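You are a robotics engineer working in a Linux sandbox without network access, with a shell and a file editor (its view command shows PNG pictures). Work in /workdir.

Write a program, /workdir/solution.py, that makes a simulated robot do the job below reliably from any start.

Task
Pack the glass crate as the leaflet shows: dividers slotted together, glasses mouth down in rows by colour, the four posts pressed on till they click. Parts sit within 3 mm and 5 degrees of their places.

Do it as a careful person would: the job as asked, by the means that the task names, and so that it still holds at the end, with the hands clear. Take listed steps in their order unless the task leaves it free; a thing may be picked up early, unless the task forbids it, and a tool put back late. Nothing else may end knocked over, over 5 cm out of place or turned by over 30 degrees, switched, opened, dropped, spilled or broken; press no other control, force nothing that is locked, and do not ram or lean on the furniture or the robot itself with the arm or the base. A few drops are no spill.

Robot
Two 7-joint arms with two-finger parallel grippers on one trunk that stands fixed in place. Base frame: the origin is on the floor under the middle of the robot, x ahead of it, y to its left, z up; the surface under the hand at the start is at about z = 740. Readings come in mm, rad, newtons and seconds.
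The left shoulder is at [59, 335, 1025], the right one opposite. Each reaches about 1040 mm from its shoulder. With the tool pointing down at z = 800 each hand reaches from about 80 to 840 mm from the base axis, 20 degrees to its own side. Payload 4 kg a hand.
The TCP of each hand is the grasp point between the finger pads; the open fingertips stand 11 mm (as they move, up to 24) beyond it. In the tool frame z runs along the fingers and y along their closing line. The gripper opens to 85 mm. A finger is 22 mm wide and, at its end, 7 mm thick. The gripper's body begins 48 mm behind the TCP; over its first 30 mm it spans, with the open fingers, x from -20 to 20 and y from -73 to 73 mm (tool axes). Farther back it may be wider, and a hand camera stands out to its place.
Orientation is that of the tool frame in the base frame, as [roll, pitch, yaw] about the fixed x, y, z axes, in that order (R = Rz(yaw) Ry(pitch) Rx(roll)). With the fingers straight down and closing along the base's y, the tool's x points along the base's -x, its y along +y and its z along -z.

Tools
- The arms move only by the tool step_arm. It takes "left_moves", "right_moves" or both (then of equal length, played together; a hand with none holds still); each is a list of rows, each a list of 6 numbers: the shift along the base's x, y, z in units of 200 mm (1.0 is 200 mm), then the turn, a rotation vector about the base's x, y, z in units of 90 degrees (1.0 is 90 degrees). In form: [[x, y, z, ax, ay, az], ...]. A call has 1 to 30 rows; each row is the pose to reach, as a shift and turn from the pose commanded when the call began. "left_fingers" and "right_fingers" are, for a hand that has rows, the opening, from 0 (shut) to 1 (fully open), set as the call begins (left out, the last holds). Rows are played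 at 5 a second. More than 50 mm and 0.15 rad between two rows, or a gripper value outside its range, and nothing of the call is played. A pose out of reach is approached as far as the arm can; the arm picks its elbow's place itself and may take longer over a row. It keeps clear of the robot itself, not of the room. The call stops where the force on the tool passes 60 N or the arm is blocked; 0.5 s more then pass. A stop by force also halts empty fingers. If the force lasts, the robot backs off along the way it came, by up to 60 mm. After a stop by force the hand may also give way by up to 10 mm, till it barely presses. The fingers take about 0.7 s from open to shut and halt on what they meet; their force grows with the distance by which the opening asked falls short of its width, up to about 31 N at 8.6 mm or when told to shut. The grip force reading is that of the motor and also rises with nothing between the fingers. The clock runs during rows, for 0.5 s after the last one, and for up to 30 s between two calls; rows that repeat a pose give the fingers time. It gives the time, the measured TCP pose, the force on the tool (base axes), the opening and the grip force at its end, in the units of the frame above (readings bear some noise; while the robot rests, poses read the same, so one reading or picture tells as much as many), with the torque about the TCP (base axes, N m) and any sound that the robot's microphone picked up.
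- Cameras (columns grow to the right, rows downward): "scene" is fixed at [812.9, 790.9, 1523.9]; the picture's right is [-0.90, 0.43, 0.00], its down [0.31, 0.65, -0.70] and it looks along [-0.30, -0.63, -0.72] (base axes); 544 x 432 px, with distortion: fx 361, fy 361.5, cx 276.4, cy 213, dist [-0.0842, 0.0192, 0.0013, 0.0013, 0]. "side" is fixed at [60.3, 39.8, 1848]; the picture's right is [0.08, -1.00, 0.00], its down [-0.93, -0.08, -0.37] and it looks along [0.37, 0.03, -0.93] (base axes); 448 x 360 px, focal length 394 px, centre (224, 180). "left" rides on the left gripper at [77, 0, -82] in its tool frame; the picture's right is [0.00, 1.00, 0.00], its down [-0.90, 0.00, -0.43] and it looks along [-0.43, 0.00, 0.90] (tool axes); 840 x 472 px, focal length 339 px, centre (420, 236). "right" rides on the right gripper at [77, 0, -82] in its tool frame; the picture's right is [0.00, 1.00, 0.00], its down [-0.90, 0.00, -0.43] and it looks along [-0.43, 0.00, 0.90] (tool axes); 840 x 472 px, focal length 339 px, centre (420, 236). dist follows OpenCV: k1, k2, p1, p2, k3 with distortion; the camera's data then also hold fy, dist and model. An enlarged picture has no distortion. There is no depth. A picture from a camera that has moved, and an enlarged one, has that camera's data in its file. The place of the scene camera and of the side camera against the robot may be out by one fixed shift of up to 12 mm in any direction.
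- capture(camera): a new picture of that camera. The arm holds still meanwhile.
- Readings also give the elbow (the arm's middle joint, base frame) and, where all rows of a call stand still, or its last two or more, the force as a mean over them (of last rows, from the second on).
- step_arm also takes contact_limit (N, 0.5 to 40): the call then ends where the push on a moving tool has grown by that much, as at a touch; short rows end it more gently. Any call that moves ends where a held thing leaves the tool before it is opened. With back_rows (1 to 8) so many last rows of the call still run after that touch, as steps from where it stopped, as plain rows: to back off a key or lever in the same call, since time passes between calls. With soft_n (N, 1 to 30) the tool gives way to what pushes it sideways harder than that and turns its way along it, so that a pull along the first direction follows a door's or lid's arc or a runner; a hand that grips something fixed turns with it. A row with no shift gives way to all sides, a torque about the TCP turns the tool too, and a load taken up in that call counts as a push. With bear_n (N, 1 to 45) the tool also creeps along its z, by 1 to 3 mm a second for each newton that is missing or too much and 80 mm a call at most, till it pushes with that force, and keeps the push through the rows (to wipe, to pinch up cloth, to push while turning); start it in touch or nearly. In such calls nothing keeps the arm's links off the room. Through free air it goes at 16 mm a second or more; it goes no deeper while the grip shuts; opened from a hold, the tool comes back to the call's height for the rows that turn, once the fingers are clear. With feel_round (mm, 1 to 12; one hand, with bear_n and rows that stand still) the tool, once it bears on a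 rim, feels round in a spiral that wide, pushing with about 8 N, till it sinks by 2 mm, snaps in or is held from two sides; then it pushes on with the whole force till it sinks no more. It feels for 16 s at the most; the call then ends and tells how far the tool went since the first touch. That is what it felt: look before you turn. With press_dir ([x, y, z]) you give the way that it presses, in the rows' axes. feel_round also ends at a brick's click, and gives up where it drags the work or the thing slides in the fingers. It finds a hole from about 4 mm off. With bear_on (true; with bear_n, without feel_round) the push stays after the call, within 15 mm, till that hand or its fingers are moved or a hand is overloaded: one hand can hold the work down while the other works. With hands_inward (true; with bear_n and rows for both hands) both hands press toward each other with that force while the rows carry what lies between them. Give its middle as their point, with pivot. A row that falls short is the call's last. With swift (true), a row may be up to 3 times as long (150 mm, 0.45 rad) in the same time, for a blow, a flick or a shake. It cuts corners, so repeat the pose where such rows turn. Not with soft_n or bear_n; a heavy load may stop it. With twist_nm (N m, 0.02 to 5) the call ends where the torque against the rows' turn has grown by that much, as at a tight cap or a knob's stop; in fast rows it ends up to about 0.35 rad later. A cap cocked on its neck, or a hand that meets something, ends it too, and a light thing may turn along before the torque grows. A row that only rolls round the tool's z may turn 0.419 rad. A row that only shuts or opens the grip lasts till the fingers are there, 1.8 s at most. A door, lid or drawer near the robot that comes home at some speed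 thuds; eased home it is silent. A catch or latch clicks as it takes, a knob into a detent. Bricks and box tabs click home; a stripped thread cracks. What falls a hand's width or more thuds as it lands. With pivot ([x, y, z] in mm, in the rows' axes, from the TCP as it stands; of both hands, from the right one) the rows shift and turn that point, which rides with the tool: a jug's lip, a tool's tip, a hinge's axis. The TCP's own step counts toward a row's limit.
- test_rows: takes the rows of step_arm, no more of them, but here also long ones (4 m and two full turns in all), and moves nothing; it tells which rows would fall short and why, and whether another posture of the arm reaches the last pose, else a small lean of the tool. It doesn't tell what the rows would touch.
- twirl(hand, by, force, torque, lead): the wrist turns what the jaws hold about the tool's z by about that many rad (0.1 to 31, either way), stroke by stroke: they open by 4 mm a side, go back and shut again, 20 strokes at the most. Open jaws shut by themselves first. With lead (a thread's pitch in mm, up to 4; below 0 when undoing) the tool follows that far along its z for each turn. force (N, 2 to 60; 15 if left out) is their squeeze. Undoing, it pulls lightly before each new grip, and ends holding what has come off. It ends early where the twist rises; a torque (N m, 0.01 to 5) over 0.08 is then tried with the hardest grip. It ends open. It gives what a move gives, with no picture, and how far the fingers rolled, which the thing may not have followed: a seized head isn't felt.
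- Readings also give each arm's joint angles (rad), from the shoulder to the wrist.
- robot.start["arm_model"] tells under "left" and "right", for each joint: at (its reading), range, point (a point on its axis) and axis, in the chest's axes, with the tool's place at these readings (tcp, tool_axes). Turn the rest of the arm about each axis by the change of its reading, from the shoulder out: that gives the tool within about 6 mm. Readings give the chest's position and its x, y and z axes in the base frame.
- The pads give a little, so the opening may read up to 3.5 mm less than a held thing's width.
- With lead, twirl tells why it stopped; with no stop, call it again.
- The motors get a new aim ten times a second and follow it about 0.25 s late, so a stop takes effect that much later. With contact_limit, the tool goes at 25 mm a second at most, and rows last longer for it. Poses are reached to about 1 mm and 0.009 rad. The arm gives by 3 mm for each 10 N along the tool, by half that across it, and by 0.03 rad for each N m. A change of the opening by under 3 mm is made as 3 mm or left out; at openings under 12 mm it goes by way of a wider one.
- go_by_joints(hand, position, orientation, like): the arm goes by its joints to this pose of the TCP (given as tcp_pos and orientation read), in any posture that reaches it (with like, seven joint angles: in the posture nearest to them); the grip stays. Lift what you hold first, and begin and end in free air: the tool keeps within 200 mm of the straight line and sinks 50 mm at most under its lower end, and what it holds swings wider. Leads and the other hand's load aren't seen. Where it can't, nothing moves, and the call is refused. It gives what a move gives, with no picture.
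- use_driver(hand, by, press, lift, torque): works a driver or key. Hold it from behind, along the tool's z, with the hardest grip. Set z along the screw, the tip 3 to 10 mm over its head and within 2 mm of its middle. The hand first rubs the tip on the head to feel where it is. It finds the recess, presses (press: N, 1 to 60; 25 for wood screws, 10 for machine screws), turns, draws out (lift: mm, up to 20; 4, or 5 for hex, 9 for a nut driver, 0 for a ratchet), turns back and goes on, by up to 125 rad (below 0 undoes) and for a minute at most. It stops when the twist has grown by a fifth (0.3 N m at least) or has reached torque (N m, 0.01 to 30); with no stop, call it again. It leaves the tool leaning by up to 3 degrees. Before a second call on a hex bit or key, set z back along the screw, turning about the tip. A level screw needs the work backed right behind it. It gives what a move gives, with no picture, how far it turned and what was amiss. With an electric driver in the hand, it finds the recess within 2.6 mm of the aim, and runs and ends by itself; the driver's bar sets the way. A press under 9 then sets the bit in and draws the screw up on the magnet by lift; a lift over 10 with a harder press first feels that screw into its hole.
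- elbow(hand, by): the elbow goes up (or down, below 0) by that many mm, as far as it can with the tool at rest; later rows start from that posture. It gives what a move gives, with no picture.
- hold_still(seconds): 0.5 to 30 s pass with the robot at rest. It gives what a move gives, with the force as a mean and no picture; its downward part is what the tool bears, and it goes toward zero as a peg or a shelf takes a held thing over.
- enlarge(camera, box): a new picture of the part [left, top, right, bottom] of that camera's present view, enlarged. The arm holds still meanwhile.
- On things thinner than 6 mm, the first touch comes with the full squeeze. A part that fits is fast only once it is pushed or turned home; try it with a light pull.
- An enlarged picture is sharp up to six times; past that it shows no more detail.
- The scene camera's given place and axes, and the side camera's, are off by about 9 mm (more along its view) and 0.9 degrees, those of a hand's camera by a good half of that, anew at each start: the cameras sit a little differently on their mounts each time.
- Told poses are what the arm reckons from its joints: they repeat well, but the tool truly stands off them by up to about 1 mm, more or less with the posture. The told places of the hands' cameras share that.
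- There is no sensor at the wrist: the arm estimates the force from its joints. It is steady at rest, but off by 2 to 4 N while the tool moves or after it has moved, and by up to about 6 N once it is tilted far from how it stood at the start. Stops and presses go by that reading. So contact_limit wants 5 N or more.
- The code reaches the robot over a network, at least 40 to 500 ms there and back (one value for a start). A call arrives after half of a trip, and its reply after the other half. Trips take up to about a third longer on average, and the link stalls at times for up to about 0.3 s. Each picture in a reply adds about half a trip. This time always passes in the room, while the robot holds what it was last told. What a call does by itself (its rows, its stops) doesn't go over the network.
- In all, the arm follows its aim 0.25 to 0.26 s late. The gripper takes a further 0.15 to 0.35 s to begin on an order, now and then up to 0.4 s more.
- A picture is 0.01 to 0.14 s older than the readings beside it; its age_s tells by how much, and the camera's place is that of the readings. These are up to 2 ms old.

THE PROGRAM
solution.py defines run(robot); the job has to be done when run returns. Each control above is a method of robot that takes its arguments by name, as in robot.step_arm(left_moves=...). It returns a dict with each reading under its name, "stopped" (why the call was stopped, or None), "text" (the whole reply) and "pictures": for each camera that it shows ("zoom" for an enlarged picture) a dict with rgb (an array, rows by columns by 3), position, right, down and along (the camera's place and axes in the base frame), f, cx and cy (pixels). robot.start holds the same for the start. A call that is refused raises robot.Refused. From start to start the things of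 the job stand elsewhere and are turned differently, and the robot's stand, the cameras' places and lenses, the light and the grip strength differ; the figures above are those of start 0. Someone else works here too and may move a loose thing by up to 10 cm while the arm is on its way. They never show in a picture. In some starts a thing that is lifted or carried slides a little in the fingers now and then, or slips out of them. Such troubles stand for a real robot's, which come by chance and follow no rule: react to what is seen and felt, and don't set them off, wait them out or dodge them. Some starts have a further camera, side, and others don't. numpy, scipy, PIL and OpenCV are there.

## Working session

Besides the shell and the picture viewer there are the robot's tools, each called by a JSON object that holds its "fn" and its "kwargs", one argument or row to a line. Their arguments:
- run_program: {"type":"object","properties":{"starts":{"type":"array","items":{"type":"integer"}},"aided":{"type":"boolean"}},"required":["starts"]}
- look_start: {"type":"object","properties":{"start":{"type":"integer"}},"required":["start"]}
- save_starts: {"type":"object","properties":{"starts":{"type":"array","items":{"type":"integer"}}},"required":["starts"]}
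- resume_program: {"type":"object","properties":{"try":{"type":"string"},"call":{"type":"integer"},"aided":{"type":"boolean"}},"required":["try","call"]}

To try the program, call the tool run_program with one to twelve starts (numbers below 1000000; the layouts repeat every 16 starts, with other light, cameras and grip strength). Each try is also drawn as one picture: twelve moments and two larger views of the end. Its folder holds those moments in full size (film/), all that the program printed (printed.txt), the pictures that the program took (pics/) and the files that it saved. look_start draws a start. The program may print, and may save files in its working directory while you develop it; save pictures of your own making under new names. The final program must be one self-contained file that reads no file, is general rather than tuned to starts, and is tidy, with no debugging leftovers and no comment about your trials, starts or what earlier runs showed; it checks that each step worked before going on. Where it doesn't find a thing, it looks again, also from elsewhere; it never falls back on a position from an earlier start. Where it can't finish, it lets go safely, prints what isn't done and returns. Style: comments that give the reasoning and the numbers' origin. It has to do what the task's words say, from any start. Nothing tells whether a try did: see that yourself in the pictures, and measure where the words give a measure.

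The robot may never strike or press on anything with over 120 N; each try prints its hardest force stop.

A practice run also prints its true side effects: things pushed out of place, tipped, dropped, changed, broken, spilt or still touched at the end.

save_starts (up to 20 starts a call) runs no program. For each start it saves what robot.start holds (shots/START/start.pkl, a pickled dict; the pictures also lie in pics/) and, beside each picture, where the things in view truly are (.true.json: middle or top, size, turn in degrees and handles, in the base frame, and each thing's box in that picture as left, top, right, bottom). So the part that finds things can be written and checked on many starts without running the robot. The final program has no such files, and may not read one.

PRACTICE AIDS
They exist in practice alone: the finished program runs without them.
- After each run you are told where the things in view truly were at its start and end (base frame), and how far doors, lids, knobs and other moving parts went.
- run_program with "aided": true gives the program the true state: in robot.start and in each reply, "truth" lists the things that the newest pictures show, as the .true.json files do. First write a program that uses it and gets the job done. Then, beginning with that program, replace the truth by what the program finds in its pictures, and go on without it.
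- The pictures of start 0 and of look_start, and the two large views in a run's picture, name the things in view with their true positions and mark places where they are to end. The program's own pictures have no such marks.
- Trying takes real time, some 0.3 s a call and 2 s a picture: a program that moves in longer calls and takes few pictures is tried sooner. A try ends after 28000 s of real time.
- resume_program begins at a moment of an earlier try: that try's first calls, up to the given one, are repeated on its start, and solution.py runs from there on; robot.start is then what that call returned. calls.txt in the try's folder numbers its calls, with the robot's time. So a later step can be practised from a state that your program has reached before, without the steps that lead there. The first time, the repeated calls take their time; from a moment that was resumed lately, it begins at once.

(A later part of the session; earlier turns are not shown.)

{"fn": "run_program", "kwargs": {
  "starts": [0,2,3,4,5,6,7,9,10,11,13,14],
  "aided": true
}}

```text
start 0: the program ran to its end; ended at 96 s after 45 calls; force stops 0; side effects: none; picture: runs/007_start0/film.png
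truly, at the start (base frame, mm): glass crate middle [470.0, 57.0, 768.0], turned 2.0 degrees; white divider middle [473.0, 340.0, 766.0], turned -94.0 degrees; black divider middle [583.0, 332.0, 766.0], turned -94.0 degrees; white divider middle [418.0, 344.0, 766.0], turned -94.0 degrees; black divider middle [528.0, 336.0, 766.0], turned -94.0 degrees; green glass middle [337.0, -124.0, 781.0], turned -113.0 degrees; green glass middle [440.0, -313.0, 781.0], turned -90.0 degrees; green glass middle [690.0, -284.0, 773.0], turned -149.0 degrees; orange glass middle [340.0, -313.0, 781.0], turned -90.0 degrees; orange glass middle [440.0, -137.0, 781.0], turned -90.0 degrees; orange glass middle [540.0, -137.0, 781.0], turned -90.0 degrees; blue glass middle [340.0, -225.0, 781.0], turned -90.0 degrees; blue glass middle [440.0, -225.0, 781.0], turned -90.0 degrees; blue glass middle [509.0, -321.0, 781.0], turned -94.0 degrees; stacking post middle [392.0, 432.0, 759.0], turned 108.0 degrees; stacking post middle [374.0, 356.0, 759.0], turned -83.0 degrees
truly, at the end (base frame, mm): glass crate middle [470.0, 57.0, 768.0], turned 2.0 degrees; white divider middle [473.0, 340.0, 766.0], turned -94.0 degrees; black divider middle [583.0, 332.0, 766.0], turned -94.0 degrees; white divider middle [418.0, 344.0, 766.0], turned -94.0 degrees; black divider middle [528.0, 336.0, 766.0], turned -94.0 degrees; green glass middle [337.0, -124.0, 781.0], turned -113.0 degrees; green glass middle [440.0, -313.0, 781.0], turned -90.0 degrees; green glass middle [690.0, -284.0, 773.0], turned -149.0 degrees; orange glass middle [340.0, -313.0, 781.0], turned -90.0 degrees; orange glass middle [440.0, -137.0, 781.0], turned -90.0 degrees; orange glass middle [540.0, -137.0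, 781.0], turned -90.0 degrees; blue glass middle [340.0, -225.0, 781.0], turned -90.0 degrees; blue glass middle [440.0, -225.0, 781.0], turned -90.0 degrees; blue glass middle [509.0, -321.0, 781.0], turned -94.0 degrees; stacking post middle [392.0, 432.0, 759.0], turned 108.0 degrees; stacking post middle [374.0, 356.0, 759.0], turned -83.0 degrees

start 2: the program ran to its end; ended at 103 s after 45 calls; force stops 0; side effects: none; picture: runs/007_start2/film.png
truly, at the start (base frame, mm): glass crate middle [538.0, 66.0, 768.0], turned -8.0 degrees; white divider middle [560.0, 364.0, 766.0], turned -87.0 degrees; black divider middle [669.0, 370.0, 766.0], turned -87.0 degrees; white divider middle [505.0, 361.0, 766.0], turned -87.0 degrees; black divider middle [614.0, 367.0, 766.0], turned -87.0 degrees; green glass middle [411.0, -143.0, 781.0], turned -179.0 degrees; green glass middle [610.0, -389.0, 773.0], turned 170.0 degrees; green glass middle [640.0, -225.0, 781.0], turned -90.0 degrees; orange glass middle [439.0, -387.0, 773.0], turned 131.0 degrees; orange glass middle [540.0, -137.0, 781.0], turned -90.0 degrees; orange glass middle [640.0, -137.0, 781.0], turned -90.0 degrees; blue glass middle [452.0, -251.0, 781.0], turned -91.0 degrees; blue glass middle [565.0, -228.0, 781.0], turned 23.0 degrees; blue glass middle [863.0, -226.0, 773.0], turned -130.0 degrees; stacking post middle [347.0, 515.0, 751.0], turned 134.0 degrees; stacking post middle [409.0, 348.0, 759.0], turned 110.0 degrees
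truly, at the end (base frame, mm): glass crate middle [538.0, 66.0, 768.0], turned -8.0 degrees; white divider middle [560.0, 364.0, 766.0], turned -87.0 degrees; black divider middle [669.0, 370.0, 766.0], turned -87.0 degrees; white divider middle [505.0, 361.0, 766.0], turned -87.0 degrees; black divider middle [614.0, 367.0, 766.0], turned -87.0 degrees; green glass middle [411.0, -143.0, 781.0], turned -179.0 degrees; green glass middle [610.0, -389.0, 773.0], turned 170.0 degrees; green glass middle [640.0, -225.0, 781.0], turned -90.0 degrees; orange glass middle [439.0, -387.0, 773.0], turned 131.0 degrees; orange glass middle [540.0, -137.0, 781.0], turned -90.0 degrees; orange glass middle [640.0, -137.0, 781.0], turned -90.0 degrees; blue glass middle [452.0, -251.0, 781.0], turned -91.0 degrees; blue glass middle [565.0, -228.0, 781.0], turned 23.0 degrees; blue glass middle [863.0, -226.0, 773.0], turned -130.0 degrees; stacking post middle [347.0, 515.0, 751.0], turned 134.0 degrees; stacking post middle [409.0, 348.0, 759.0], turned 110.0 degrees

start 3: the program ran to its end; ended at 95 s after 45 calls; force stops 0; side effects: none; picture: runs/007_start3/film.png
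truly, at the start (base frame, mm): glass crate middle [517.0, 10.0, 768.0], turned -89.0 degrees; white divider middle [550.0, 339.0, 766.0], turned -95.0 degrees; black divider middle [660.0, 330.0, 766.0], turned -95.0 degrees; white divider middle [496.0, 344.0, 766.0], turned -95.0 degrees; black divider middle [605.0, 335.0, 766.0], turned -95.0 degrees; green glass middle [428.0, -208.0, 781.0], turned -88.0 degrees; green glass middle [533.0, -381.0, 781.0], turned -88.0 degrees; green glass middle [748.0, -127.0, 773.0], turned -103.0 degrees; orange glass middle [433.0, -384.0, 781.0], turned -88.0 degrees; orange glass middle [528.0, -205.0, 781.0], turned -88.0 degrees; orange glass middle [628.0, -202.0, 781.0], turned -88.0 degrees; blue glass middle [419.0, -303.0, 781.0], turned 54.0 degrees; blue glass middle [530.0, -293.0, 781.0], turned -88.0 degrees; blue glass middle [660.0, -347.0, 781.0], turned 56.0 degrees; stacking post middle [407.0, 445.0, 759.0], turned -70.0 degrees; stacking post middle [439.0, 356.0, 759.0], turned 6.0 degrees
truly, at the end (base frame, mm): glass crate middle [517.0, 10.0, 768.0], turned -89.0 degrees; white divider middle [550.0, 339.0, 766.0], turned -95.0 degrees; black divider middle [660.0, 330.0, 766.0], turned -95.0 degrees; white divider middle [496.0, 344.0, 766.0], turned -95.0 degrees; black divider middle [605.0, 335.0, 766.0], turned -95.0 degrees; green glass middle [428.0, -208.0, 781.0], turned -88.0 degrees; green glass middle [533.0, -381.0, 781.0], turned -88.0 degrees; green glass middle [748.0, -127.0, 773.0], turned -103.0 degrees; orange glass middle [433.0, -384.0, 781.0], turned -88.0 degrees; orange glass middle [528.0, -205.0, 781.0], turned -88.0 degrees; orange glass middle [628.0, -202.0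, 781.0], turned -88.0 degrees; blue glass middle [419.0, -303.0, 781.0], turned 54.0 degrees; blue glass middle [530.0, -293.0, 781.0], turned -88.0 degrees; blue glass middle [660.0, -347.0, 781.0], turned 56.0 degrees; stacking post middle [407.0, 445.0, 759.0], turned -70.0 degrees; stacking post middle [439.0, 356.0, 759.0], turned 6.0 degrees

start 4: the program ran to its end; ended at 88 s after 45 calls; force stops 0; side effects: none; picture: runs/007_start4/film.png
truly, at the start (base frame, mm): glass crate middle [501.0, 82.0, 768.0], turned 4.0 degrees; white divider middle [572.0, 376.0, 766.0], turned -96.0 degrees; black divider middle [681.0, 363.0, 766.0], turned -96.0 degrees; white divider middle [517.0, 382.0, 766.0], turned -96.0 degrees; black divider middle [626.0, 369.0, 766.0], turned -96.0 degrees; green glass middle [465.0, -128.0, 781.0], turned -86.0 degrees; green glass middle [611.0, -389.0, 773.0], turned 5.0 degrees; green glass middle [762.0, -250.0, 773.0], turned 152.0 degrees; orange glass middle [478.0, -304.0, 781.0], turned -86.0 degrees; orange glass middle [565.0, -121.0, 781.0], turned -86.0 degrees; orange glass middle [754.0, -147.0, 773.0], turned -161.0 degrees; blue glass middle [471.0, -216.0, 781.0], turned -86.0 degrees; blue glass middle [571.0, -209.0, 781.0], turned -86.0 degrees; blue glass middle [678.0, -289.0, 781.0], turned -86.0 degrees; stacking post middle [437.0, 497.0, 759.0], turned -176.0 degrees; stacking post middle [451.0, 420.0, 768.0], turned -96.0 degrees
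truly, at the end (base frame, mm): glass crate middle [501.0, 82.0, 768.0], turned 4.0 degrees; white divider middle [572.0, 376.0, 766.0], turned -96.0 degrees; black divider middle [681.0, 363.0, 766.0], turned -96.0 degrees; white divider middle [517.0, 382.0, 766.0], turned -96.0 degrees; black divider middle [626.0, 369.0, 766.0], turned -96.0 degrees; green glass middle [465.0, -128.0, 781.0], turned -86.0 degrees; green glass middle [611.0, -389.0, 773.0], turned 5.0 degrees; green glass middle [762.0, -250.0, 773.0], turned 152.0 degrees; orange glass middle [478.0, -304.0, 781.0], turned -86.0 degrees; orange glass middle [565.0, -121.0, 781.0], turned -86.0 degrees; orange glass middle [754.0, -147.0, 773.0], turned -161.0 degrees; blue glass middle [471.0, -216.0, 781.0], turned -86.0 degrees; blue glass middle [571.0, -209.0, 781.0], turned -86.0 degrees; blue glass middle [678.0, -289.0, 781.0], turned -86.0 degrees; stacking post middle [437.0, 497.0, 759.0], turned -176.0 degrees; stacking post middle [451.0, 420.0, 768.0], turned -96.0 degrees

start 5: the program ran to its end; ended at 93 s after 45 calls; force stops 0; side effects: none; picture: runs/007_start5/film.png
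truly, at the start (base frame, mm): glass crate middle [417.0, 114.0, 768.0], turned -85.0 degrees; white divider middle [455.0, 414.0, 766.0], turned -91.0 degrees; black divider middle [565.0, 412.0, 766.0], turned -91.0 degrees; white divider middle [400.0, 415.0, 766.0], turned -91.0 degrees; black divider middle [510.0, 413.0, 766.0], turned -91.0 degrees; green glass middle [329.0, -84.0, 781.0], turned -139.0 degrees; green glass middle [439.0, -281.0, 781.0], turned -96.0 degrees; green glass middle [547.0, -203.0, 781.0], turned -96.0 degrees; orange glass middle [339.0, -271.0, 781.0], turned -96.0 degrees; orange glass middle [456.0, -106.0, 781.0], turned -96.0 degrees; orange glass middle [556.0, -116.0, 781.0], turned -96.0 degrees; blue glass middle [348.0, -183.0, 781.0], turned -96.0 degrees; blue glass middle [418.0, -185.0, 781.0], turned 176.0 degrees; blue glass middle [538.0, -291.0, 781.0], turned -96.0 degrees; stacking post middle [394.0, 575.0, 751.0], turned 73.0 degrees; stacking post middle [331.0, 446.0, 768.0], turned -91.0 degrees
truly, at the end (base frame, mm): glass crate middle [417.0, 114.0, 768.0], turned -85.0 degrees; white divider middle [455.0, 414.0, 766.0], turned -91.0 degrees; black divider middle [565.0, 412.0, 766.0], turned -91.0 degrees; white divider middle [400.0, 415.0, 766.0], turned -91.0 degrees; black divider middle [510.0, 413.0, 766.0], turned -91.0 degrees; green glass middle [329.0, -84.0, 781.0], turned -139.0 degrees; green glass middle [439.0, -281.0, 781.0], turned -96.0 degrees; green glass middle [547.0, -203.0, 781.0], turned -96.0 degrees; orange glass middle [339.0, -271.0, 781.0], turned -96.0 degrees; orange glass middle [456.0, -106.0, 781.0], turned -96.0 degrees; orange glass middle [556.0, -116.0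, 781.0], turned -96.0 degrees; blue glass middle [348.0, -183.0, 781.0], turned -96.0 degrees; blue glass middle [418.0, -185.0, 781.0], turned 176.0 degrees; blue glass middle [538.0, -291.0, 781.0], turned -96.0 degrees; stacking post middle [394.0, 575.0, 751.0], turned 73.0 degrees; stacking post middle [331.0, 446.0, 768.0], turned -91.0 degrees

start 6: the program ran to its end; ended at 96 s after 46 calls; force stops 0; side effects: none; picture: runs/007_start6/film.png
truly, at the start (base frame, mm): glass crate middle [435.0, -60.0, 768.0], turned -93.0 degrees; white divider middle [451.0, 294.0, 766.0], turned -90.0 degrees; black divider middle [561.0, 293.0, 766.0], turned -90.0 degrees; white divider middle [396.0, 294.0, 766.0], turned -90.0 degrees; black divider middle [506.0, 294.0, 766.0], turned -90.0 degrees; green glass middle [323.0, -246.0, 781.0], turned 69.0 degrees; green glass middle [434.0, -438.0, 781.0], turned -96.0 degrees; green glass middle [566.0, -355.0, 781.0], turned -167.0 degrees; orange glass middle [357.0, -433.0, 781.0], turned 160.0 degrees; orange glass middle [455.0, -278.0, 781.0], turned 179.0 degrees; orange glass middle [551.0, -273.0, 781.0], turned -96.0 degrees; blue glass middle [344.0, -341.0, 781.0], turned -96.0 degrees; blue glass middle [466.0, -360.0, 781.0], turned -97.0 degrees; blue glass middle [549.0, -438.0, 781.0], turned -86.0 degrees; stacking post middle [347.0, 410.0, 759.0], turned -99.0 degrees; stacking post middle [327.0, 325.0, 768.0], turned -90.0 degrees
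truly, at the end (base frame, mm): glass crate middle [435.0, -60.0, 768.0], turned -93.0 degrees; white divider middle [451.0, 294.0, 766.0], turned -90.0 degrees; black divider middle [561.0, 293.0, 766.0], turned -90.0 degrees; white divider middle [396.0, 294.0, 766.0], turned -90.0 degrees; black divider middle [506.0, 294.0, 766.0], turned -90.0 degrees; green glass middle [323.0, -246.0, 781.0], turned 69.0 degrees; green glass middle [434.0, -438.0, 781.0], turned -96.0 degrees; green glass middle [566.0, -355.0, 781.0], turned -167.0 degrees; orange glass middle [357.0, -433.0, 781.0], turned 160.0 degrees; orange glass middle [455.0, -278.0, 781.0], turned 179.0 degrees; orange glass middle [551.0, -273.0, 781.0], turned -96.0 degrees; blue glass middle [344.0, -341.0, 781.0], turned -96.0 degrees; blue glass middle [466.0, -360.0, 781.0], turned -97.0 degrees; blue glass middle [549.0, -438.0, 781.0], turned -86.0 degrees; stacking post middle [347.0, 410.0, 759.0], turned -99.0 degrees; stacking post middle [327.0, 325.0, 768.0], turned -90.0 degrees

start 7: the program ran to its end; ended at 90 s after 45 calls; force stops 0; side effects: none; picture: runs/007_start7/film.png
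truly, at the start (base frame, mm): glass crate middle [613.0, 84.0, 768.0], turned 175.0 degrees; white divider middle [605.0, 375.0, 766.0], turned -90.0 degrees; black divider middle [715.0, 375.0, 766.0], turned -90.0 degrees; white divider middle [550.0, 375.0, 766.0], turned -90.0 degrees; black divider middle [660.0, 375.0, 766.0], turned -90.0 degrees; green glass middle [477.0, -165.0, 781.0], turned -84.0 degrees; green glass middle [596.0, -329.0, 781.0], turned -84.0 degrees; green glass middle [663.0, -228.0, 781.0], turned -135.0 degrees; orange glass middle [512.0, -325.0, 781.0], turned 170.0 degrees; orange glass middle [576.0, -154.0, 781.0], turned -84.0 degrees; orange glass middle [676.0, -143.0, 781.0], turned -84.0 degrees; blue glass middle [487.0, -252.0, 781.0], turned -84.0 degrees; blue glass middle [586.0, -241.0, 781.0], turned -84.0 degrees; blue glass middle [850.0, -238.0, 773.0], turned -19.0 degrees; stacking post middle [474.0, 443.0, 759.0], turned 134.0 degrees; stacking post middle [452.0, 406.0, 759.0], turned 25.0 degrees
truly, at the end (base frame, mm): glass crate middle [613.0, 84.0, 768.0], turned 175.0 degrees; white divider middle [605.0, 375.0, 766.0], turned -90.0 degrees; black divider middle [715.0, 375.0, 766.0], turned -90.0 degrees; white divider middle [550.0, 375.0, 766.0], turned -90.0 degrees; black divider middle [660.0, 375.0, 766.0], turned -90.0 degrees; green glass middle [477.0, -165.0, 781.0], turned -84.0 degrees; green glass middle [596.0, -329.0, 781.0], turned -84.0 degrees; green glass middle [663.0, -228.0, 781.0], turned -135.0 degrees; orange glass middle [512.0, -325.0, 781.0], turned 170.0 degrees; orange glass middle [576.0, -154.0, 781.0], turned -84.0 degrees; orange glass middle [676.0, -143.0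, 781.0], turned -84.0 degrees; blue glass middle [487.0, -252.0, 781.0], turned -84.0 degrees; blue glass middle [586.0, -241.0, 781.0], turned -84.0 degrees; blue glass middle [850.0, -238.0, 773.0], turned -19.0 degrees; stacking post middle [474.0, 443.0, 759.0], turned 134.0 degrees; stacking post middle [452.0, 406.0, 759.0], turned 25.0 degrees

start 9: the program ran to its end; ended at 84 s after 45 calls; force stops 0; side effects: none; picture: runs/007_start9/film.png
truly, at the start (base frame, mm): glass crate middle [522.0, 25.0, 768.0], turned -92.0 degrees; white divider middle [516.0, 305.0, 766.0], turned -93.0 degrees; black divider middle [626.0, 298.0, 766.0], turned -93.0 degrees; white divider middle [461.0, 308.0, 766.0], turned -93.0 degrees; black divider middle [571.0, 302.0, 766.0], turned -93.0 degrees; green glass middle [403.0, -173.0, 781.0], turned -34.0 degrees; green glass middle [490.0, -363.0, 781.0], turned -90.0 degrees; green glass middle [569.0, -268.0, 781.0], turned 89.0 degrees; orange glass middle [365.0, -360.0, 781.0], turned 91.0 degrees; orange glass middle [490.0, -187.0, 781.0], turned -90.0 degrees; orange glass middle [721.0, -176.0, 773.0], turned -70.0 degrees; blue glass middle [390.0, -275.0, 781.0], turned -90.0 degrees; blue glass middle [490.0, -275.0, 781.0], turned -90.0 degrees; blue glass middle [717.0, -268.0, 773.0], turned 111.0 degrees; stacking post middle [399.0, 533.0, 751.0], turned 114.0 degrees; stacking post middle [396.0, 322.0, 759.0], turned -14.0 degrees
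truly, at the end (base frame, mm): glass crate middle [522.0, 25.0, 768.0], turned -92.0 degrees; white divider middle [516.0, 305.0, 766.0], turned -93.0 degrees; black divider middle [626.0, 298.0, 766.0], turned -93.0 degrees; white divider middle [461.0, 308.0, 766.0], turned -93.0 degrees; black divider middle [571.0, 302.0, 766.0], turned -93.0 degrees; green glass middle [403.0, -173.0, 781.0], turned -34.0 degrees; green glass middle [490.0, -363.0, 781.0], turned -90.0 degrees; green glass middle [569.0, -268.0, 781.0], turned 89.0 degrees; orange glass middle [365.0, -360.0, 781.0], turned 91.0 degrees; orange glass middle [490.0, -187.0, 781.0], turned -90.0 degrees; orange glass middle [721.0, -176.0, 773.0], turned -70.0 degrees; blue glass middle [390.0, -275.0, 781.0], turned -90.0 degrees; blue glass middle [490.0, -275.0, 781.0], turned -90.0 degrees; blue glass middle [717.0, -268.0, 773.0], turned 111.0 degrees; stacking post middle [399.0, 533.0, 751.0], turned 114.0 degrees; stacking post middle [396.0, 322.0, 759.0], turned -14.0 degrees

start 10: the program ran to its end; ended at 88 s after 46 calls; force stops 0; side effects: none; picture: runs/007_start10/film.png
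truly, at the start (base frame, mm): glass crate middle [419.0, 109.0, 768.0], turned -84.0 degrees; white divider middle [476.0, 473.0, 766.0], turned -93.0 degrees; black divider middle [585.0, 468.0, 766.0], turned -93.0 degrees; white divider middle [421.0, 475.0, 766.0], turned -93.0 degrees; black divider middle [530.0, 470.0, 766.0], turned -93.0 degrees; green glass middle [328.0, -123.0, 781.0], turned -91.0 degrees; green glass middle [452.0, -291.0, 781.0], turned -31.0 degrees; green glass middle [669.0, -210.0, 773.0], turned 171.0 degrees; orange glass middle [350.0, -293.0, 781.0], turned 171.0 degrees; orange glass middle [413.0, -133.0, 781.0], turned -44.0 degrees; orange glass middle [625.0, -120.0, 773.0], turned -96.0 degrees; blue glass middle [327.0, -211.0, 781.0], turned -91.0 degrees; blue glass middle [427.0, -212.0, 781.0], turned -91.0 degrees; blue glass middle [533.0, -262.0, 781.0], turned -92.0 degrees; stacking post middle [319.0, 558.0, 759.0], turned -93.0 degrees; stacking post middle [272.0, 509.0, 751.0], turned 175.0 degrees
truly, at the end (base frame, mm): glass crate middle [419.0, 109.0, 768.0], turned -84.0 degrees; white divider middle [476.0, 473.0, 766.0], turned -93.0 degrees; black divider middle [585.0, 468.0, 766.0], turned -93.0 degrees; white divider middle [421.0, 475.0, 766.0], turned -93.0 degrees; black divider middle [530.0, 470.0, 766.0], turned -93.0 degrees; green glass middle [328.0, -123.0, 781.0], turned -91.0 degrees; green glass middle [452.0, -291.0, 781.0], turned -31.0 degrees; green glass middle [669.0, -210.0, 773.0], turned 171.0 degrees; orange glass middle [350.0, -293.0, 781.0], turned 171.0 degrees; orange glass middle [413.0, -133.0, 781.0], turned -44.0 degrees; orange glass middle [625.0,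 -120.0, 773.0], turned -96.0 degrees; blue glass middle [327.0, -211.0, 781.0], turned -91.0 degrees; blue glass middle [427.0, -212.0, 781.0], turned -91.0 degrees; blue glass middle [533.0, -262.0, 781.0], turned -92.0 degrees; stacking post middle [319.0, 558.0, 759.0], turned -93.0 degrees; stacking post middle [272.0, 509.0, 751.0], turned 175.0 degrees

start 11: the program ran to its end; ended at 92 s after 45 calls; force stops 0; side effects: none; picture: runs/007_start11/film.png
truly, at the start (base frame, mm): glass crate middle [495.0, 114.0, 768.0], turned -94.0 degrees; white divider middle [506.0, 422.0, 766.0], turned -91.0 degrees; black divider middle [616.0, 420.0, 766.0], turned -91.0 degrees; white divider middle [451.0, 424.0, 766.0], turned -91.0 degrees; black divider middle [561.0, 421.0, 766.0], turned -91.0 degrees; green glass middle [381.0, -116.0, 781.0], turned -95.0 degrees; green glass middle [475.0, -312.0, 781.0], turned 170.0 degrees; green glass middle [580.0, -160.0, 781.0], turned -4.0 degrees; orange glass middle [348.0, -272.0, 781.0], turned -13.0 degrees; orange glass middle [470.0, -115.0, 781.0], turned 133.0 degrees; orange glass middle [712.0, -115.0, 773.0], turned 122.0 degrees; blue glass middle [373.0, -204.0, 781.0], turned -95.0 degrees; blue glass middle [483.0, -205.0, 781.0], turned -62.0 degrees; blue glass middle [587.0, -272.0, 781.0], turned 52.0 degrees; stacking post middle [349.0, 535.0, 759.0], turned -101.0 degrees; stacking post middle [388.0, 432.0, 759.0], turned -69.0 degrees
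truly, at the end (base frame, mm): glass crate middle [495.0, 114.0, 768.0], turned -94.0 degrees; white divider middle [506.0, 422.0, 766.0], turned -91.0 degrees; black divider middle [616.0, 420.0, 766.0], turned -91.0 degrees; white divider middle [451.0, 424.0, 766.0], turned -91.0 degrees; black divider middle [561.0, 421.0, 766.0], turned -91.0 degrees; green glass middle [381.0, -116.0, 781.0], turned -95.0 degrees; green glass middle [475.0, -312.0, 781.0], turned 170.0 degrees; green glass middle [580.0, -160.0, 781.0], turned -4.0 degrees; orange glass middle [348.0, -272.0, 781.0], turned -13.0 degrees; orange glass middle [470.0, -115.0, 781.0], turned 133.0 degrees; orange glass middle [712.0, -115.0, 773.0], turned 122.0 degrees; blue glass middle [373.0, -204.0, 781.0], turned -95.0 degrees; blue glass middle [483.0, -205.0, 781.0], turned -62.0 degrees; blue glass middle [587.0, -272.0, 781.0], turned 52.0 degrees; stacking post middle [349.0, 535.0, 759.0], turned -101.0 degrees; stacking post middle [388.0, 432.0, 759.0], turned -69.0 degrees

start 13: the program ran to its end; ended at 82 s after 45 calls; force stops 0; side effects: none; picture: runs/007_start13/film.png
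truly, at the start (base frame, mm): glass crate middle [534.0, 74.0, 768.0], turned -15.0 degrees; white divider middle [551.0, 413.0, 766.0], turned -96.0 degrees; black divider middle [661.0, 402.0, 766.0], turned -96.0 degrees; white divider middle [497.0, 419.0, 766.0], turned -96.0 degrees; black divider middle [606.0, 408.0, 766.0], turned -96.0 degrees; green glass middle [432.0, -157.0, 781.0], turned -94.0 degrees; green glass middle [521.0, -339.0, 781.0], turned -94.0 degrees; green glass middle [613.0, -246.0, 781.0], turned 172.0 degrees; orange glass middle [450.0, -334.0, 781.0], turned 89.0 degrees; orange glass middle [532.0, -163.0, 781.0], turned -94.0 degrees; orange glass middle [632.0, -170.0, 781.0], turned -94.0 degrees; blue glass middle [427.0, -245.0, 781.0], turned -94.0 degrees; blue glass middle [527.0, -251.0, 781.0], turned -94.0 degrees; blue glass middle [790.0, -193.0, 773.0], turned 48.0 degrees; stacking post middle [369.0, 524.0, 751.0], turned 168.0 degrees; stacking post middle [458.0, 456.0, 759.0], turned 12.0 degrees
truly, at the end (base frame, mm): glass crate middle [534.0, 74.0, 768.0], turned -15.0 degrees; white divider middle [551.0, 413.0, 766.0], turned -96.0 degrees; black divider middle [661.0, 402.0, 766.0], turned -96.0 degrees; white divider middle [497.0, 419.0, 766.0], turned -96.0 degrees; black divider middle [606.0, 408.0, 766.0], turned -96.0 degrees; green glass middle [432.0, -157.0, 781.0], turned -94.0 degrees; green glass middle [521.0, -339.0, 781.0], turned -94.0 degrees; green glass middle [613.0, -246.0, 781.0], turned 172.0 degrees; orange glass middle [450.0, -334.0, 781.0], turned 89.0 degrees; orange glass middle [532.0, -163.0, 781.0], turned -94.0 degrees; orange glass middle [632.0, -170.0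, 781.0], turned -94.0 degrees; blue glass middle [427.0, -245.0, 781.0], turned -94.0 degrees; blue glass middle [527.0, -251.0, 781.0], turned -94.0 degrees; blue glass middle [790.0, -193.0, 773.0], turned 48.0 degrees; stacking post middle [369.0, 524.0, 751.0], turned 168.0 degrees; stacking post middle [458.0, 456.0, 759.0], turned 12.0 degrees

start 14: the program ran to its end; ended at 94 s after 45 calls; force stops 0; side effects: none; picture: runs/007_start14/film.png
truly, at the start (base frame, mm): glass crate middle [489.0, -27.0, 768.0], turned -87.0 degrees; white divider middle [469.0, 277.0, 766.0], turned -83.0 degrees; black divider middle [578.0, 290.0, 766.0], turned -83.0 degrees; white divider middle [414.0, 271.0, 766.0], turned -83.0 degrees; black divider middle [524.0, 283.0, 766.0], turned -83.0 degrees; green glass middle [340.0, -260.0, 781.0], turned -90.0 degrees; green glass middle [491.0, -451.0, 781.0], turned -63.0 degrees; green glass middle [559.0, -340.0, 781.0], turned -90.0 degrees; orange glass middle [340.0, -436.0, 781.0], turned -90.0 degrees; orange glass middle [440.0, -260.0, 781.0], turned -90.0 degrees; orange glass middle [680.0, -188.0, 773.0], turned -125.0 degrees; blue glass middle [362.0, -347.0, 781.0], turned 103.0 degrees; blue glass middle [440.0, -348.0, 781.0], turned -90.0 degrees; blue glass middle [688.0, -316.0, 773.0], turned -97.0 degrees; stacking post middle [316.0, 376.0, 759.0], turned 47.0 degrees; stacking post middle [358.0, 271.0, 759.0], turned 176.0 degrees
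truly, at the end (base frame, mm): glass crate middle [489.0, -27.0, 768.0], turned -87.0 degrees; white divider middle [469.0, 277.0, 766.0], turned -83.0 degrees; black divider middle [578.0, 290.0, 766.0], turned -83.0 degrees; white divider middle [414.0, 271.0, 766.0], turned -83.0 degrees; black divider middle [524.0, 283.0, 766.0], turned -83.0 degrees; green glass middle [340.0, -260.0, 781.0], turned -90.0 degrees; green glass middle [491.0, -451.0, 781.0], turned -63.0 degrees; green glass middle [559.0, -340.0, 781.0], turned -90.0 degrees; orange glass middle [340.0, -436.0, 781.0], turned -90.0 degrees; orange glass middle [440.0, -260.0, 781.0], turned -90.0 degrees; orange glass middle [680.0, -188.0, 773.0], turned -125.0 degrees; blue glass middle [362.0, -347.0, 781.0], turned 103.0 degrees; blue glass middle [440.0, -348.0, 781.0], turned -90.0 degrees; blue glass middle [688.0, -316.0, 773.0], turned -97.0 degrees; stacking post middle [316.0, 376.0, 759.0], turned 47.0 degrees; stacking post middle [358.0, 271.0, 759.0], turned 176.0 degrees
```

```bash
cd /workdir; ls runs; grep -h "didn't" runs/007*/log.txt; grep -h ^right runs/007*/log.txt | sed 's/.*strain/ /' | awk '{print $3}' | sort -n | head -3
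```

```text
002_start0
003_start0
004_start0
005_start0
006_start1
006_start8
007_start0
007_start10
007_start11
007_start13
007_start14
007_start2
007_start3
007_start4
007_start5
007_start6
007_start7
007_start9
-332.1,
-325.0,
-317.9,
```

```bash
cd /workdir && ls -la . dev runs | head -80 && cat dev/p1_base.py dev/p2_edges.py
```

```text
.:
total 64
drwxr-xr-x  8 agent agent  4096 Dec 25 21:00 .
drwxr-xr-x 22 root  root   4096 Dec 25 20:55 ..
drwxr-xr-x  2 agent agent  4096 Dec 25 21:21 dev
drwxr-xr-x  2 agent agent  4096 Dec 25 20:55 pics
drwxr-xr-x 20 agent agent  4096 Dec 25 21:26 runs
drwxr-xr-x 18 agent agent  4096 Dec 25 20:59 shots
-rw-r--r--  1 agent agent 25844 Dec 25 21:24 solution.py
drwxr-xr-x  3 agent agent  4096 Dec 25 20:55 start0
-rw-r--r--  1 agent agent   637 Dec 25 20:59 summ.py
drwxr-xr-x  2 agent agent  4096 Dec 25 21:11 tmp

dev:
total 104
drwxr-xr-x 2 agent agent 4096 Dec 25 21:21 .
drwxr-xr-x 8 agent agent 4096 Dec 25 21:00 ..
-rw-r--r-- 1 agent agent 2010 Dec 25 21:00 base0.py
-rw-r--r-- 1 agent agent 2694 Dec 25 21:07 base1.py
-rw-r--r-- 1 agent agent 1062 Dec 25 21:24 dbg.py
-rw-r--r-- 1 agent agent  904 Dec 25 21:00 exp1.py
-rw-r--r-- 1 agent agent 1644 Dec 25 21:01 exp2.py
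-rw-r--r-- 1 agent agent 1744 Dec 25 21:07 exp3.py
-rw-r--r-- 1 agent agent  682 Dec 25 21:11 exp4.py
-rw-r--r-- 1 agent agent 2261 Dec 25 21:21 exp5.py
-rw-r--r-- 1 agent agent  817 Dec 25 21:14 fing.py
-rw-r--r-- 1 agent agent 1725 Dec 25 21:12 geo1.py
-rw-r--r-- 1 agent agent 3460 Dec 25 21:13 geo2.py
-rw-r--r-- 1 agent agent 1021 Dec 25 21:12 handshape.py
-rw-r--r-- 1 agent agent  637 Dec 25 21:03 mont.py
-rw-r--r-- 1 agent agent 2238 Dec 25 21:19 p1_base.py
-rw-r--r-- 1 agent agent 9234 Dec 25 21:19 p2_edges.py
-rw-r--r-- 1 agent agent 5554 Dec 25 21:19 p3_crate.py
-rw-r--r-- 1 agent agent 5495 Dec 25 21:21 p5_hand.py
-rw-r--r-- 1 agent agent  828 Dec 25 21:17 room.py
-rw-r--r-- 1 agent agent  919 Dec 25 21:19 t_mount.py
-rw-r--r-- 1 agent agent 2045 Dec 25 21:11 vis0.py

runs:
total 80
drwxr-xr-x 20 agent agent 4096 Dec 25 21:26 .
drwxr-xr-x  8 agent agent 4096 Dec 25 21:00 ..
drwxr-xr-x  4 agent agent 4096 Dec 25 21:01 002_start0
drwxr-xr-x  4 agent agent 4096 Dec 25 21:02 003_start0
drwxr-xr-x  4 agent agent 4096 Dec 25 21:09 004_start0
drwxr-xr-x  4 agent agent 4096 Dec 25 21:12 005_start0
drwxr-xr-x  4 agent agent 4096 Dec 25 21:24 006_start1
drwxr-xr-x  4 agent agent 4096 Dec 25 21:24 006_start8
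drwxr-xr-x  4 agent agent 4096 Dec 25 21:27 007_start0
drwxr-xr-x  4 agent agent 4096 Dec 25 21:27 007_start10
drwxr-xr-x  4 agent agent 4096 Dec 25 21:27 007_start11
drwxr-xr-x  4 agent agent 4096 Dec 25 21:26 007_start13
drwxr-xr-x  4 agent agent 4096 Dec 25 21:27 007_start14
drwxr-xr-x  4 agent agent 4096 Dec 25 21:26 007_start2
drwxr-xr-x  4 agent agent 4096 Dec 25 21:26 007_start3
drwxr-xr-x  4 agent agent 4096 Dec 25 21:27 007_start4
drwxr-xr-x  4 agent agent 4096 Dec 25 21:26 007_start5
drwxr-xr-x  4 agent agent 4096 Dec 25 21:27 007_start6
drwxr-xr-x  4 agent agent 4096 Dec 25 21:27 007_start7
drwxr-xr-x  4 agent agent 4096 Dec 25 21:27 007_start9
"""Packs the glass crate: dividers, glasses by colour, stacking posts.

Lengths are in mm, angles in degrees, forces in N, and places in the base frame
unless a comment says otherwise.
"""
import itertools

import cv2
import numpy as np
from scipy.spatial.transform import Rotation

# ---------------------------------------------------------------------------
# The robot (from its data sheet, and from pictures of one hand by the other)
# ---------------------------------------------------------------------------
TABLE = 740.0
FULLY_OPEN = 85.0
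SHOULDER = {"left": np.array([59.0, 335.0, 1025.0]), "right": np.array([59.0, -335.0, 1025.0])}
WRIST_BACK = 310.0          # wrist joint to TCP, by the arm's model
CAMERA_PLACE = np.array([77.0, 0.0, -81.0])                       # tool frame
CAMERA_AXES = np.array([[0.0, 1.0, 0.0], [-0.9024, 0.0, -0.431], [-0.431, 0.0, 0.9024]])
PAD_HALF_WIDTH = 11.0
PAD_LENGTH = 37.5
UP = np.array([0.0, 0.0, 1.0])


def turn_z(angle):
    c, s = np.cos(np.radians(angle)), np.sin(np.radians(angle))
    return np.array([[c, -s, 0.0], [s, c, 0.0], [0.0, 0.0, 1.0]])


def turn_y(angle):
    c, s = np.cos(np.radians(angle)), np.sin(np.radians(angle))
    return np.array([[c, 0.0, s], [0.0, 1.0, 0.0], [-s, 0.0, c]])


def heading(angle):
    """The level unit vector at this angle from the base's x."""
    return turn_z(angle)[:, 0]


def bearing(vector):
    return np.degrees(np.arctan2(vector[1], vector[0]))


def wrapped(angle, period=360.0):
    return (angle + period / 2) % period - period / 2


def unit(vectors):
    return vectors / np.maximum(np.linalg.norm(vectors, axis=-1, keepdims=True), 1e-9)


def apart(a, b):
    """The level distance between two places."""
    return float(np.hypot(a[0] - b[0], a[1] - b[1]))


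def tool_axes(yaw, tilt=0.0):
    """The tool pointing down, its camera looking toward `yaw`. A tilt above 0 swings the
    fingers toward that side about their closing line, which puts the camera low."""
    return turn_z(yaw) @ turn_y(-tilt) @ np.diag([-1.0, 1.0, -1.0])


def fingertip(opening):
    """How far the tips stand beyond the TCP: 11 mm open and 24 mm shut, on a 57 mm link."""
    return 24.2 - 57.0 + np.sqrt(57.0 ** 2 - (opening / 2 - 5.5) ** 2)


# ---------------------------------------------------------------------------
# Pictures, and fitting the edges of a known shape to them
#
# A shape's edges are an array of N x 3 x 3: for each sample its place, its
# direction, and the way to its brighter side (zero if either may be brighter).
# ---------------------------------------------------------------------------
def line(start, end, count, brighter=(0.0, 0.0, 0.0)):
    start, end = np.array(start, float), np.array(end, float)
    edges = np.empty((count, 3, 3))
    edges[:, 0] = np.linspace(start, end, count)
    edges[:, 1] = unit(end - start)
    edges[:, 2] = brighter
    return edges


def arc(centre, radius, angles, inside=0.0):
    """Samples of a level circle; `inside` is 1 where the inside is the brighter side."""
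    a = np.radians(angles)
    out = np.stack([np.cos(a), np.sin(a), 0 * a], axis=1)
    along = np.stack([-np.sin(a), np.cos(a), 0 * a], axis=1)
    return np.stack([np.asarray(centre, float) + radius * out, along, -inside * out], axis=1)


def placed(edges, axes, origin):
    edges = edges @ axes.T
    edges[:, 0] += origin
    return edges


def box_corners(xs, ys, zs):
    return np.array(list(itertools.product(xs, ys, zs)), float)


def pick(image, uv):
    """Values at picture places; a pixel's middle lies at its index plus a half."""
    uv = np.asarray(uv, np.float32).reshape(uv.shape[0], -1, 2) - np.float32(0.5)
    return cv2.remap(image, uv, None, cv2.INTER_LINEAR, borderMode=cv2.BORDER_REPLICATE)


def edge_strength(step, signed):
    """The rise of the first channel where the brighter side is known, else any change."""
    return np.where(signed, np.maximum(step[..., 0], 0.0), np.linalg.norm(step, axis=-1))


class View:
    """A picture of a hand's camera, tied to the pose that the tool had."""

    def __init__(self, picture, tcp, axes, opening, mount):
        self.rgb = np.ascontiguousarray(picture["rgb"])
        self.focus = picture["f"]
        self.middle = np.array([picture["cx"], picture["cy"]], float)
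        self.tcp, self.axes, self.opening = tcp, axes, opening
        self.channels = {}
        self.remount(mount)
        self.unveil()

    def remount(self, mount):
        """`mount` is the camera's shift (tool axes) and turn (its own axes) from nominal."""
        self.eye = self.tcp + self.axes @ (CAMERA_PLACE + mount[:3])
        turn = Rotation.from_rotvec(mount[3:6], degrees=True).as_matrix()
        self.to_camera = turn @ CAMERA_AXES @ self.axes.T

    def project(self, points):
        q = (points - self.eye) @ self.to_camera.T
        return self.middle + self.focus * q[..., :2] / np.maximum(q[..., 2:], 1.0)

    def from_tool(self, points):
        return points @ self.axes.T + self.tcp

    def unveil(self):
        """Counts the whole picture as seen, but for its border."""
        self.clear = np.zeros(self.rgb.shape[:2], np.uint8)
        self.clear[4:-4, 4:-4] = 1

    def veil(self, points, margin=3):
        """Counts what lies behind the hull of these points as unseen."""
        hull = cv2.convexHull(np.clip(self.project(points), -3000, 3000).astype(np.int32))
        cv2.fillConvexPoly(self.clear, hull, 0)
        cv2.polylines(self.clear, [hull], True, 0, 2 * margin)

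    def veil_fingers(self):
        """Each finger as four boxes: pad, its back, the knuckle and the links to the palm."""
        self.unveil()
        half, tip = self.opening / 2, fingertip(self.opening)
        for side in (-1, 1):
            for x, y, z in (((-11, 11), (0, 8), (-38, 0)), ((-9, 9), (7, 14), (-45, -4)),
                            ((-16, 16), (0, 22), (-60, -34)), ((-20, 20), (12, 48), (-75, -42))):
                corners = box_corners(x, side * (half + np.array(y)), tip + np.array(z))
                self.veil(self.from_tool(corners))
        self.veil(self.from_tool(box_corners((-20, 20), (-60, 60), (-62, -48))))
        return self

    def sees(self, uv):
        rows, columns = self.clear.shape
        u = np.clip(uv[..., 0], 0, columns - 1).astype(int)
        v = np.clip(uv[..., 1], 0, rows - 1).astype(int)
        return self.clear[v, u] > 0

    def channel(self, name):
        """The picture as CIE Lab ("lab"), or in a measure that one kind of part is high in."""
        if name not in self.channels:
            rgb = cv2.GaussianBlur(self.rgb.astype(np.float32), (0, 0), 0.7)
            if name == "lab":
                image = cv2.cvtColor(rgb / 255, cv2.COLOR_RGB2Lab) * np.float32([1, 1.5, 1.5])
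            else:
                image = np.zeros_like(rgb)
                image[..., 0] = colour_measure(rgb, name)
            self.channels[name] = image
        return self.channels[name]

    def normals(self, edges):
        """The samples' picture places, their normals toward the brighter side, and whether
        that side is known."""
        uv = self.project(edges[:, 0])
        along = unit(self.project(edges[:, 0] + 0.2 * edges[:, 1]) - uv)
        normal = along[:, ::-1] * [1.0, -1.0]
        toward = self.project(edges[:, 0] + 0.2 * edges[:, 2]) - uv
        normal[(normal * toward).sum(axis=1) < 0] *= -1
        return uv, normal, edges[:, 2].any(axis=1)

    def find_edges(self, edges, channel, reach):
        """For each sample the best edge within `reach` px across it, nearer ones preferred."""
        uv, normal, signed = self.normals(edges)
        offsets = np.arange(-reach - 1, reach + 1.01, 0.5)
        across = uv[:, None] + normal[:, None] * offsets[:, None]
        along = normal[:, None, ::-1] * [1.0, -1.0]
        profile = sum(pick(self.channel(channel), across + k * along) for k in (-1.5, 0, 1.5)) / 3
        strength = edge_strength(profile[:, 2:] - profile[:, :-2], signed[:, None])
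        before, here, after = strength[:, :-2], strength[:, 1:-1], strength[:, 2:]
        offsets = offsets[2:-2]
        merit = here * (here > before) * (here >= after) * np.exp(-(offsets / reach) ** 2)
        n, best = np.arange(len(uv)), merit.argmax(axis=1)
        a, b, c = before[n, best], here[n, best], after[n, best]
        offset = offsets[best] + 0.5 * np.clip(0.5 * (a - c) / np.minimum(a - 2 * b + c, -1e-6), -1, 1)
        seen = self.sees(uv)
        return uv + normal * offset[:, None], normal, seen & (merit[n, best] > 0.9), seen

    def score_shifts(self, edges, channel, shifts, blur=1.0):
        """How well the picture bears out these edges (0 to 1) when moved by each shift."""
        key = (channel, blur)
        if key not in self.channels:
            image = cv2.GaussianBlur(self.channel(channel), (0, 0), blur)
            self.channels[key] = [cv2.Sobel(image, -1, *d, scale=blur / 8) for d in ((1, 0), (0, 1))]
        dx, dy = self.channels[key]
        _, normal, signed = self.normals(edges)
        normal = normal.astype(np.float32)
        scores = []
        for part in np.array_split(shifts, len(shifts) // 4000 + 1):
            uv = self.project(edges[None, :, 0] + part[:, None])
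            rise = edge_strength(pick(dx, uv) * normal[:, :1] + pick(dy, uv) * normal[:, 1:], signed)
            # Strong edges saturate, so that many weak ones beat a few strong; what is
            # out of sight counts like a faint edge.
            scores.append(np.where(self.sees(uv), rise / (rise + 1.5), 0.2).mean(axis=1))
        return np.concatenate(scores)


def grid(*spans):
    """All combinations of (half range, step) for each axis."""
    steps = [np.arange(-(half // step), half // step + 1) * step for half, step in spans]
    return np.stack(np.meshgrid(*steps, indexing="ij"), axis=-1).reshape(-1, len(spans)).astype(float)


def fit_edges(views, model, guess, spread, channel="lab", reaches=(4, 3, 2, 2)):
    """Adjusts the numbers of model(numbers, view) until its edges lie on the pictures' edges.

    `spread` is how far each number may be off the guess. Returns the numbers and the
    share of the visible samples that lie within a pixel of an edge."""
    x, guess = np.array(guess, float), np.array(guess, float)
    prior = 1.0 / np.square(spread)
    share = 0.0
    for reach in reaches:
        misses, slopes, visible = [], [], 0
        for view in views:
            found, normal, good, seen = view.find_edges(model(x, view), channel, reach)

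            def miss(numbers):
                points = model(numbers, view)[:, 0]
                return ((view.project(points) - found) * normal).sum(axis=1)[good]

            nudged = np.array([miss(x + 0.01 * e) for e in np.eye(len(x))]).T
            misses.append(miss(x))
            slopes.append((nudged - misses[-1][:, None]) / 0.01)
            visible += seen.sum()
        misses, slopes = np.concatenate(misses), np.concatenate(slopes)
        step = np.zeros(len(x))
        for scale in np.geomspace(reach, reach / 4, 6):       # Cauchy weights, drawn ever tighter
            weight = 1.0 / (1.0 + ((misses + slopes @ step) / scale) ** 2)
            weighted = slopes.T * weight
            step = np.linalg.solve(weighted @ slopes + np.diag(prior),
                                   prior * (guess - x) - weighted @ misses)
        x += step
        share = (np.abs(misses + slopes @ step) < 1.0).sum() / max(visible, 0.25 * len(found))
    return x, share
```

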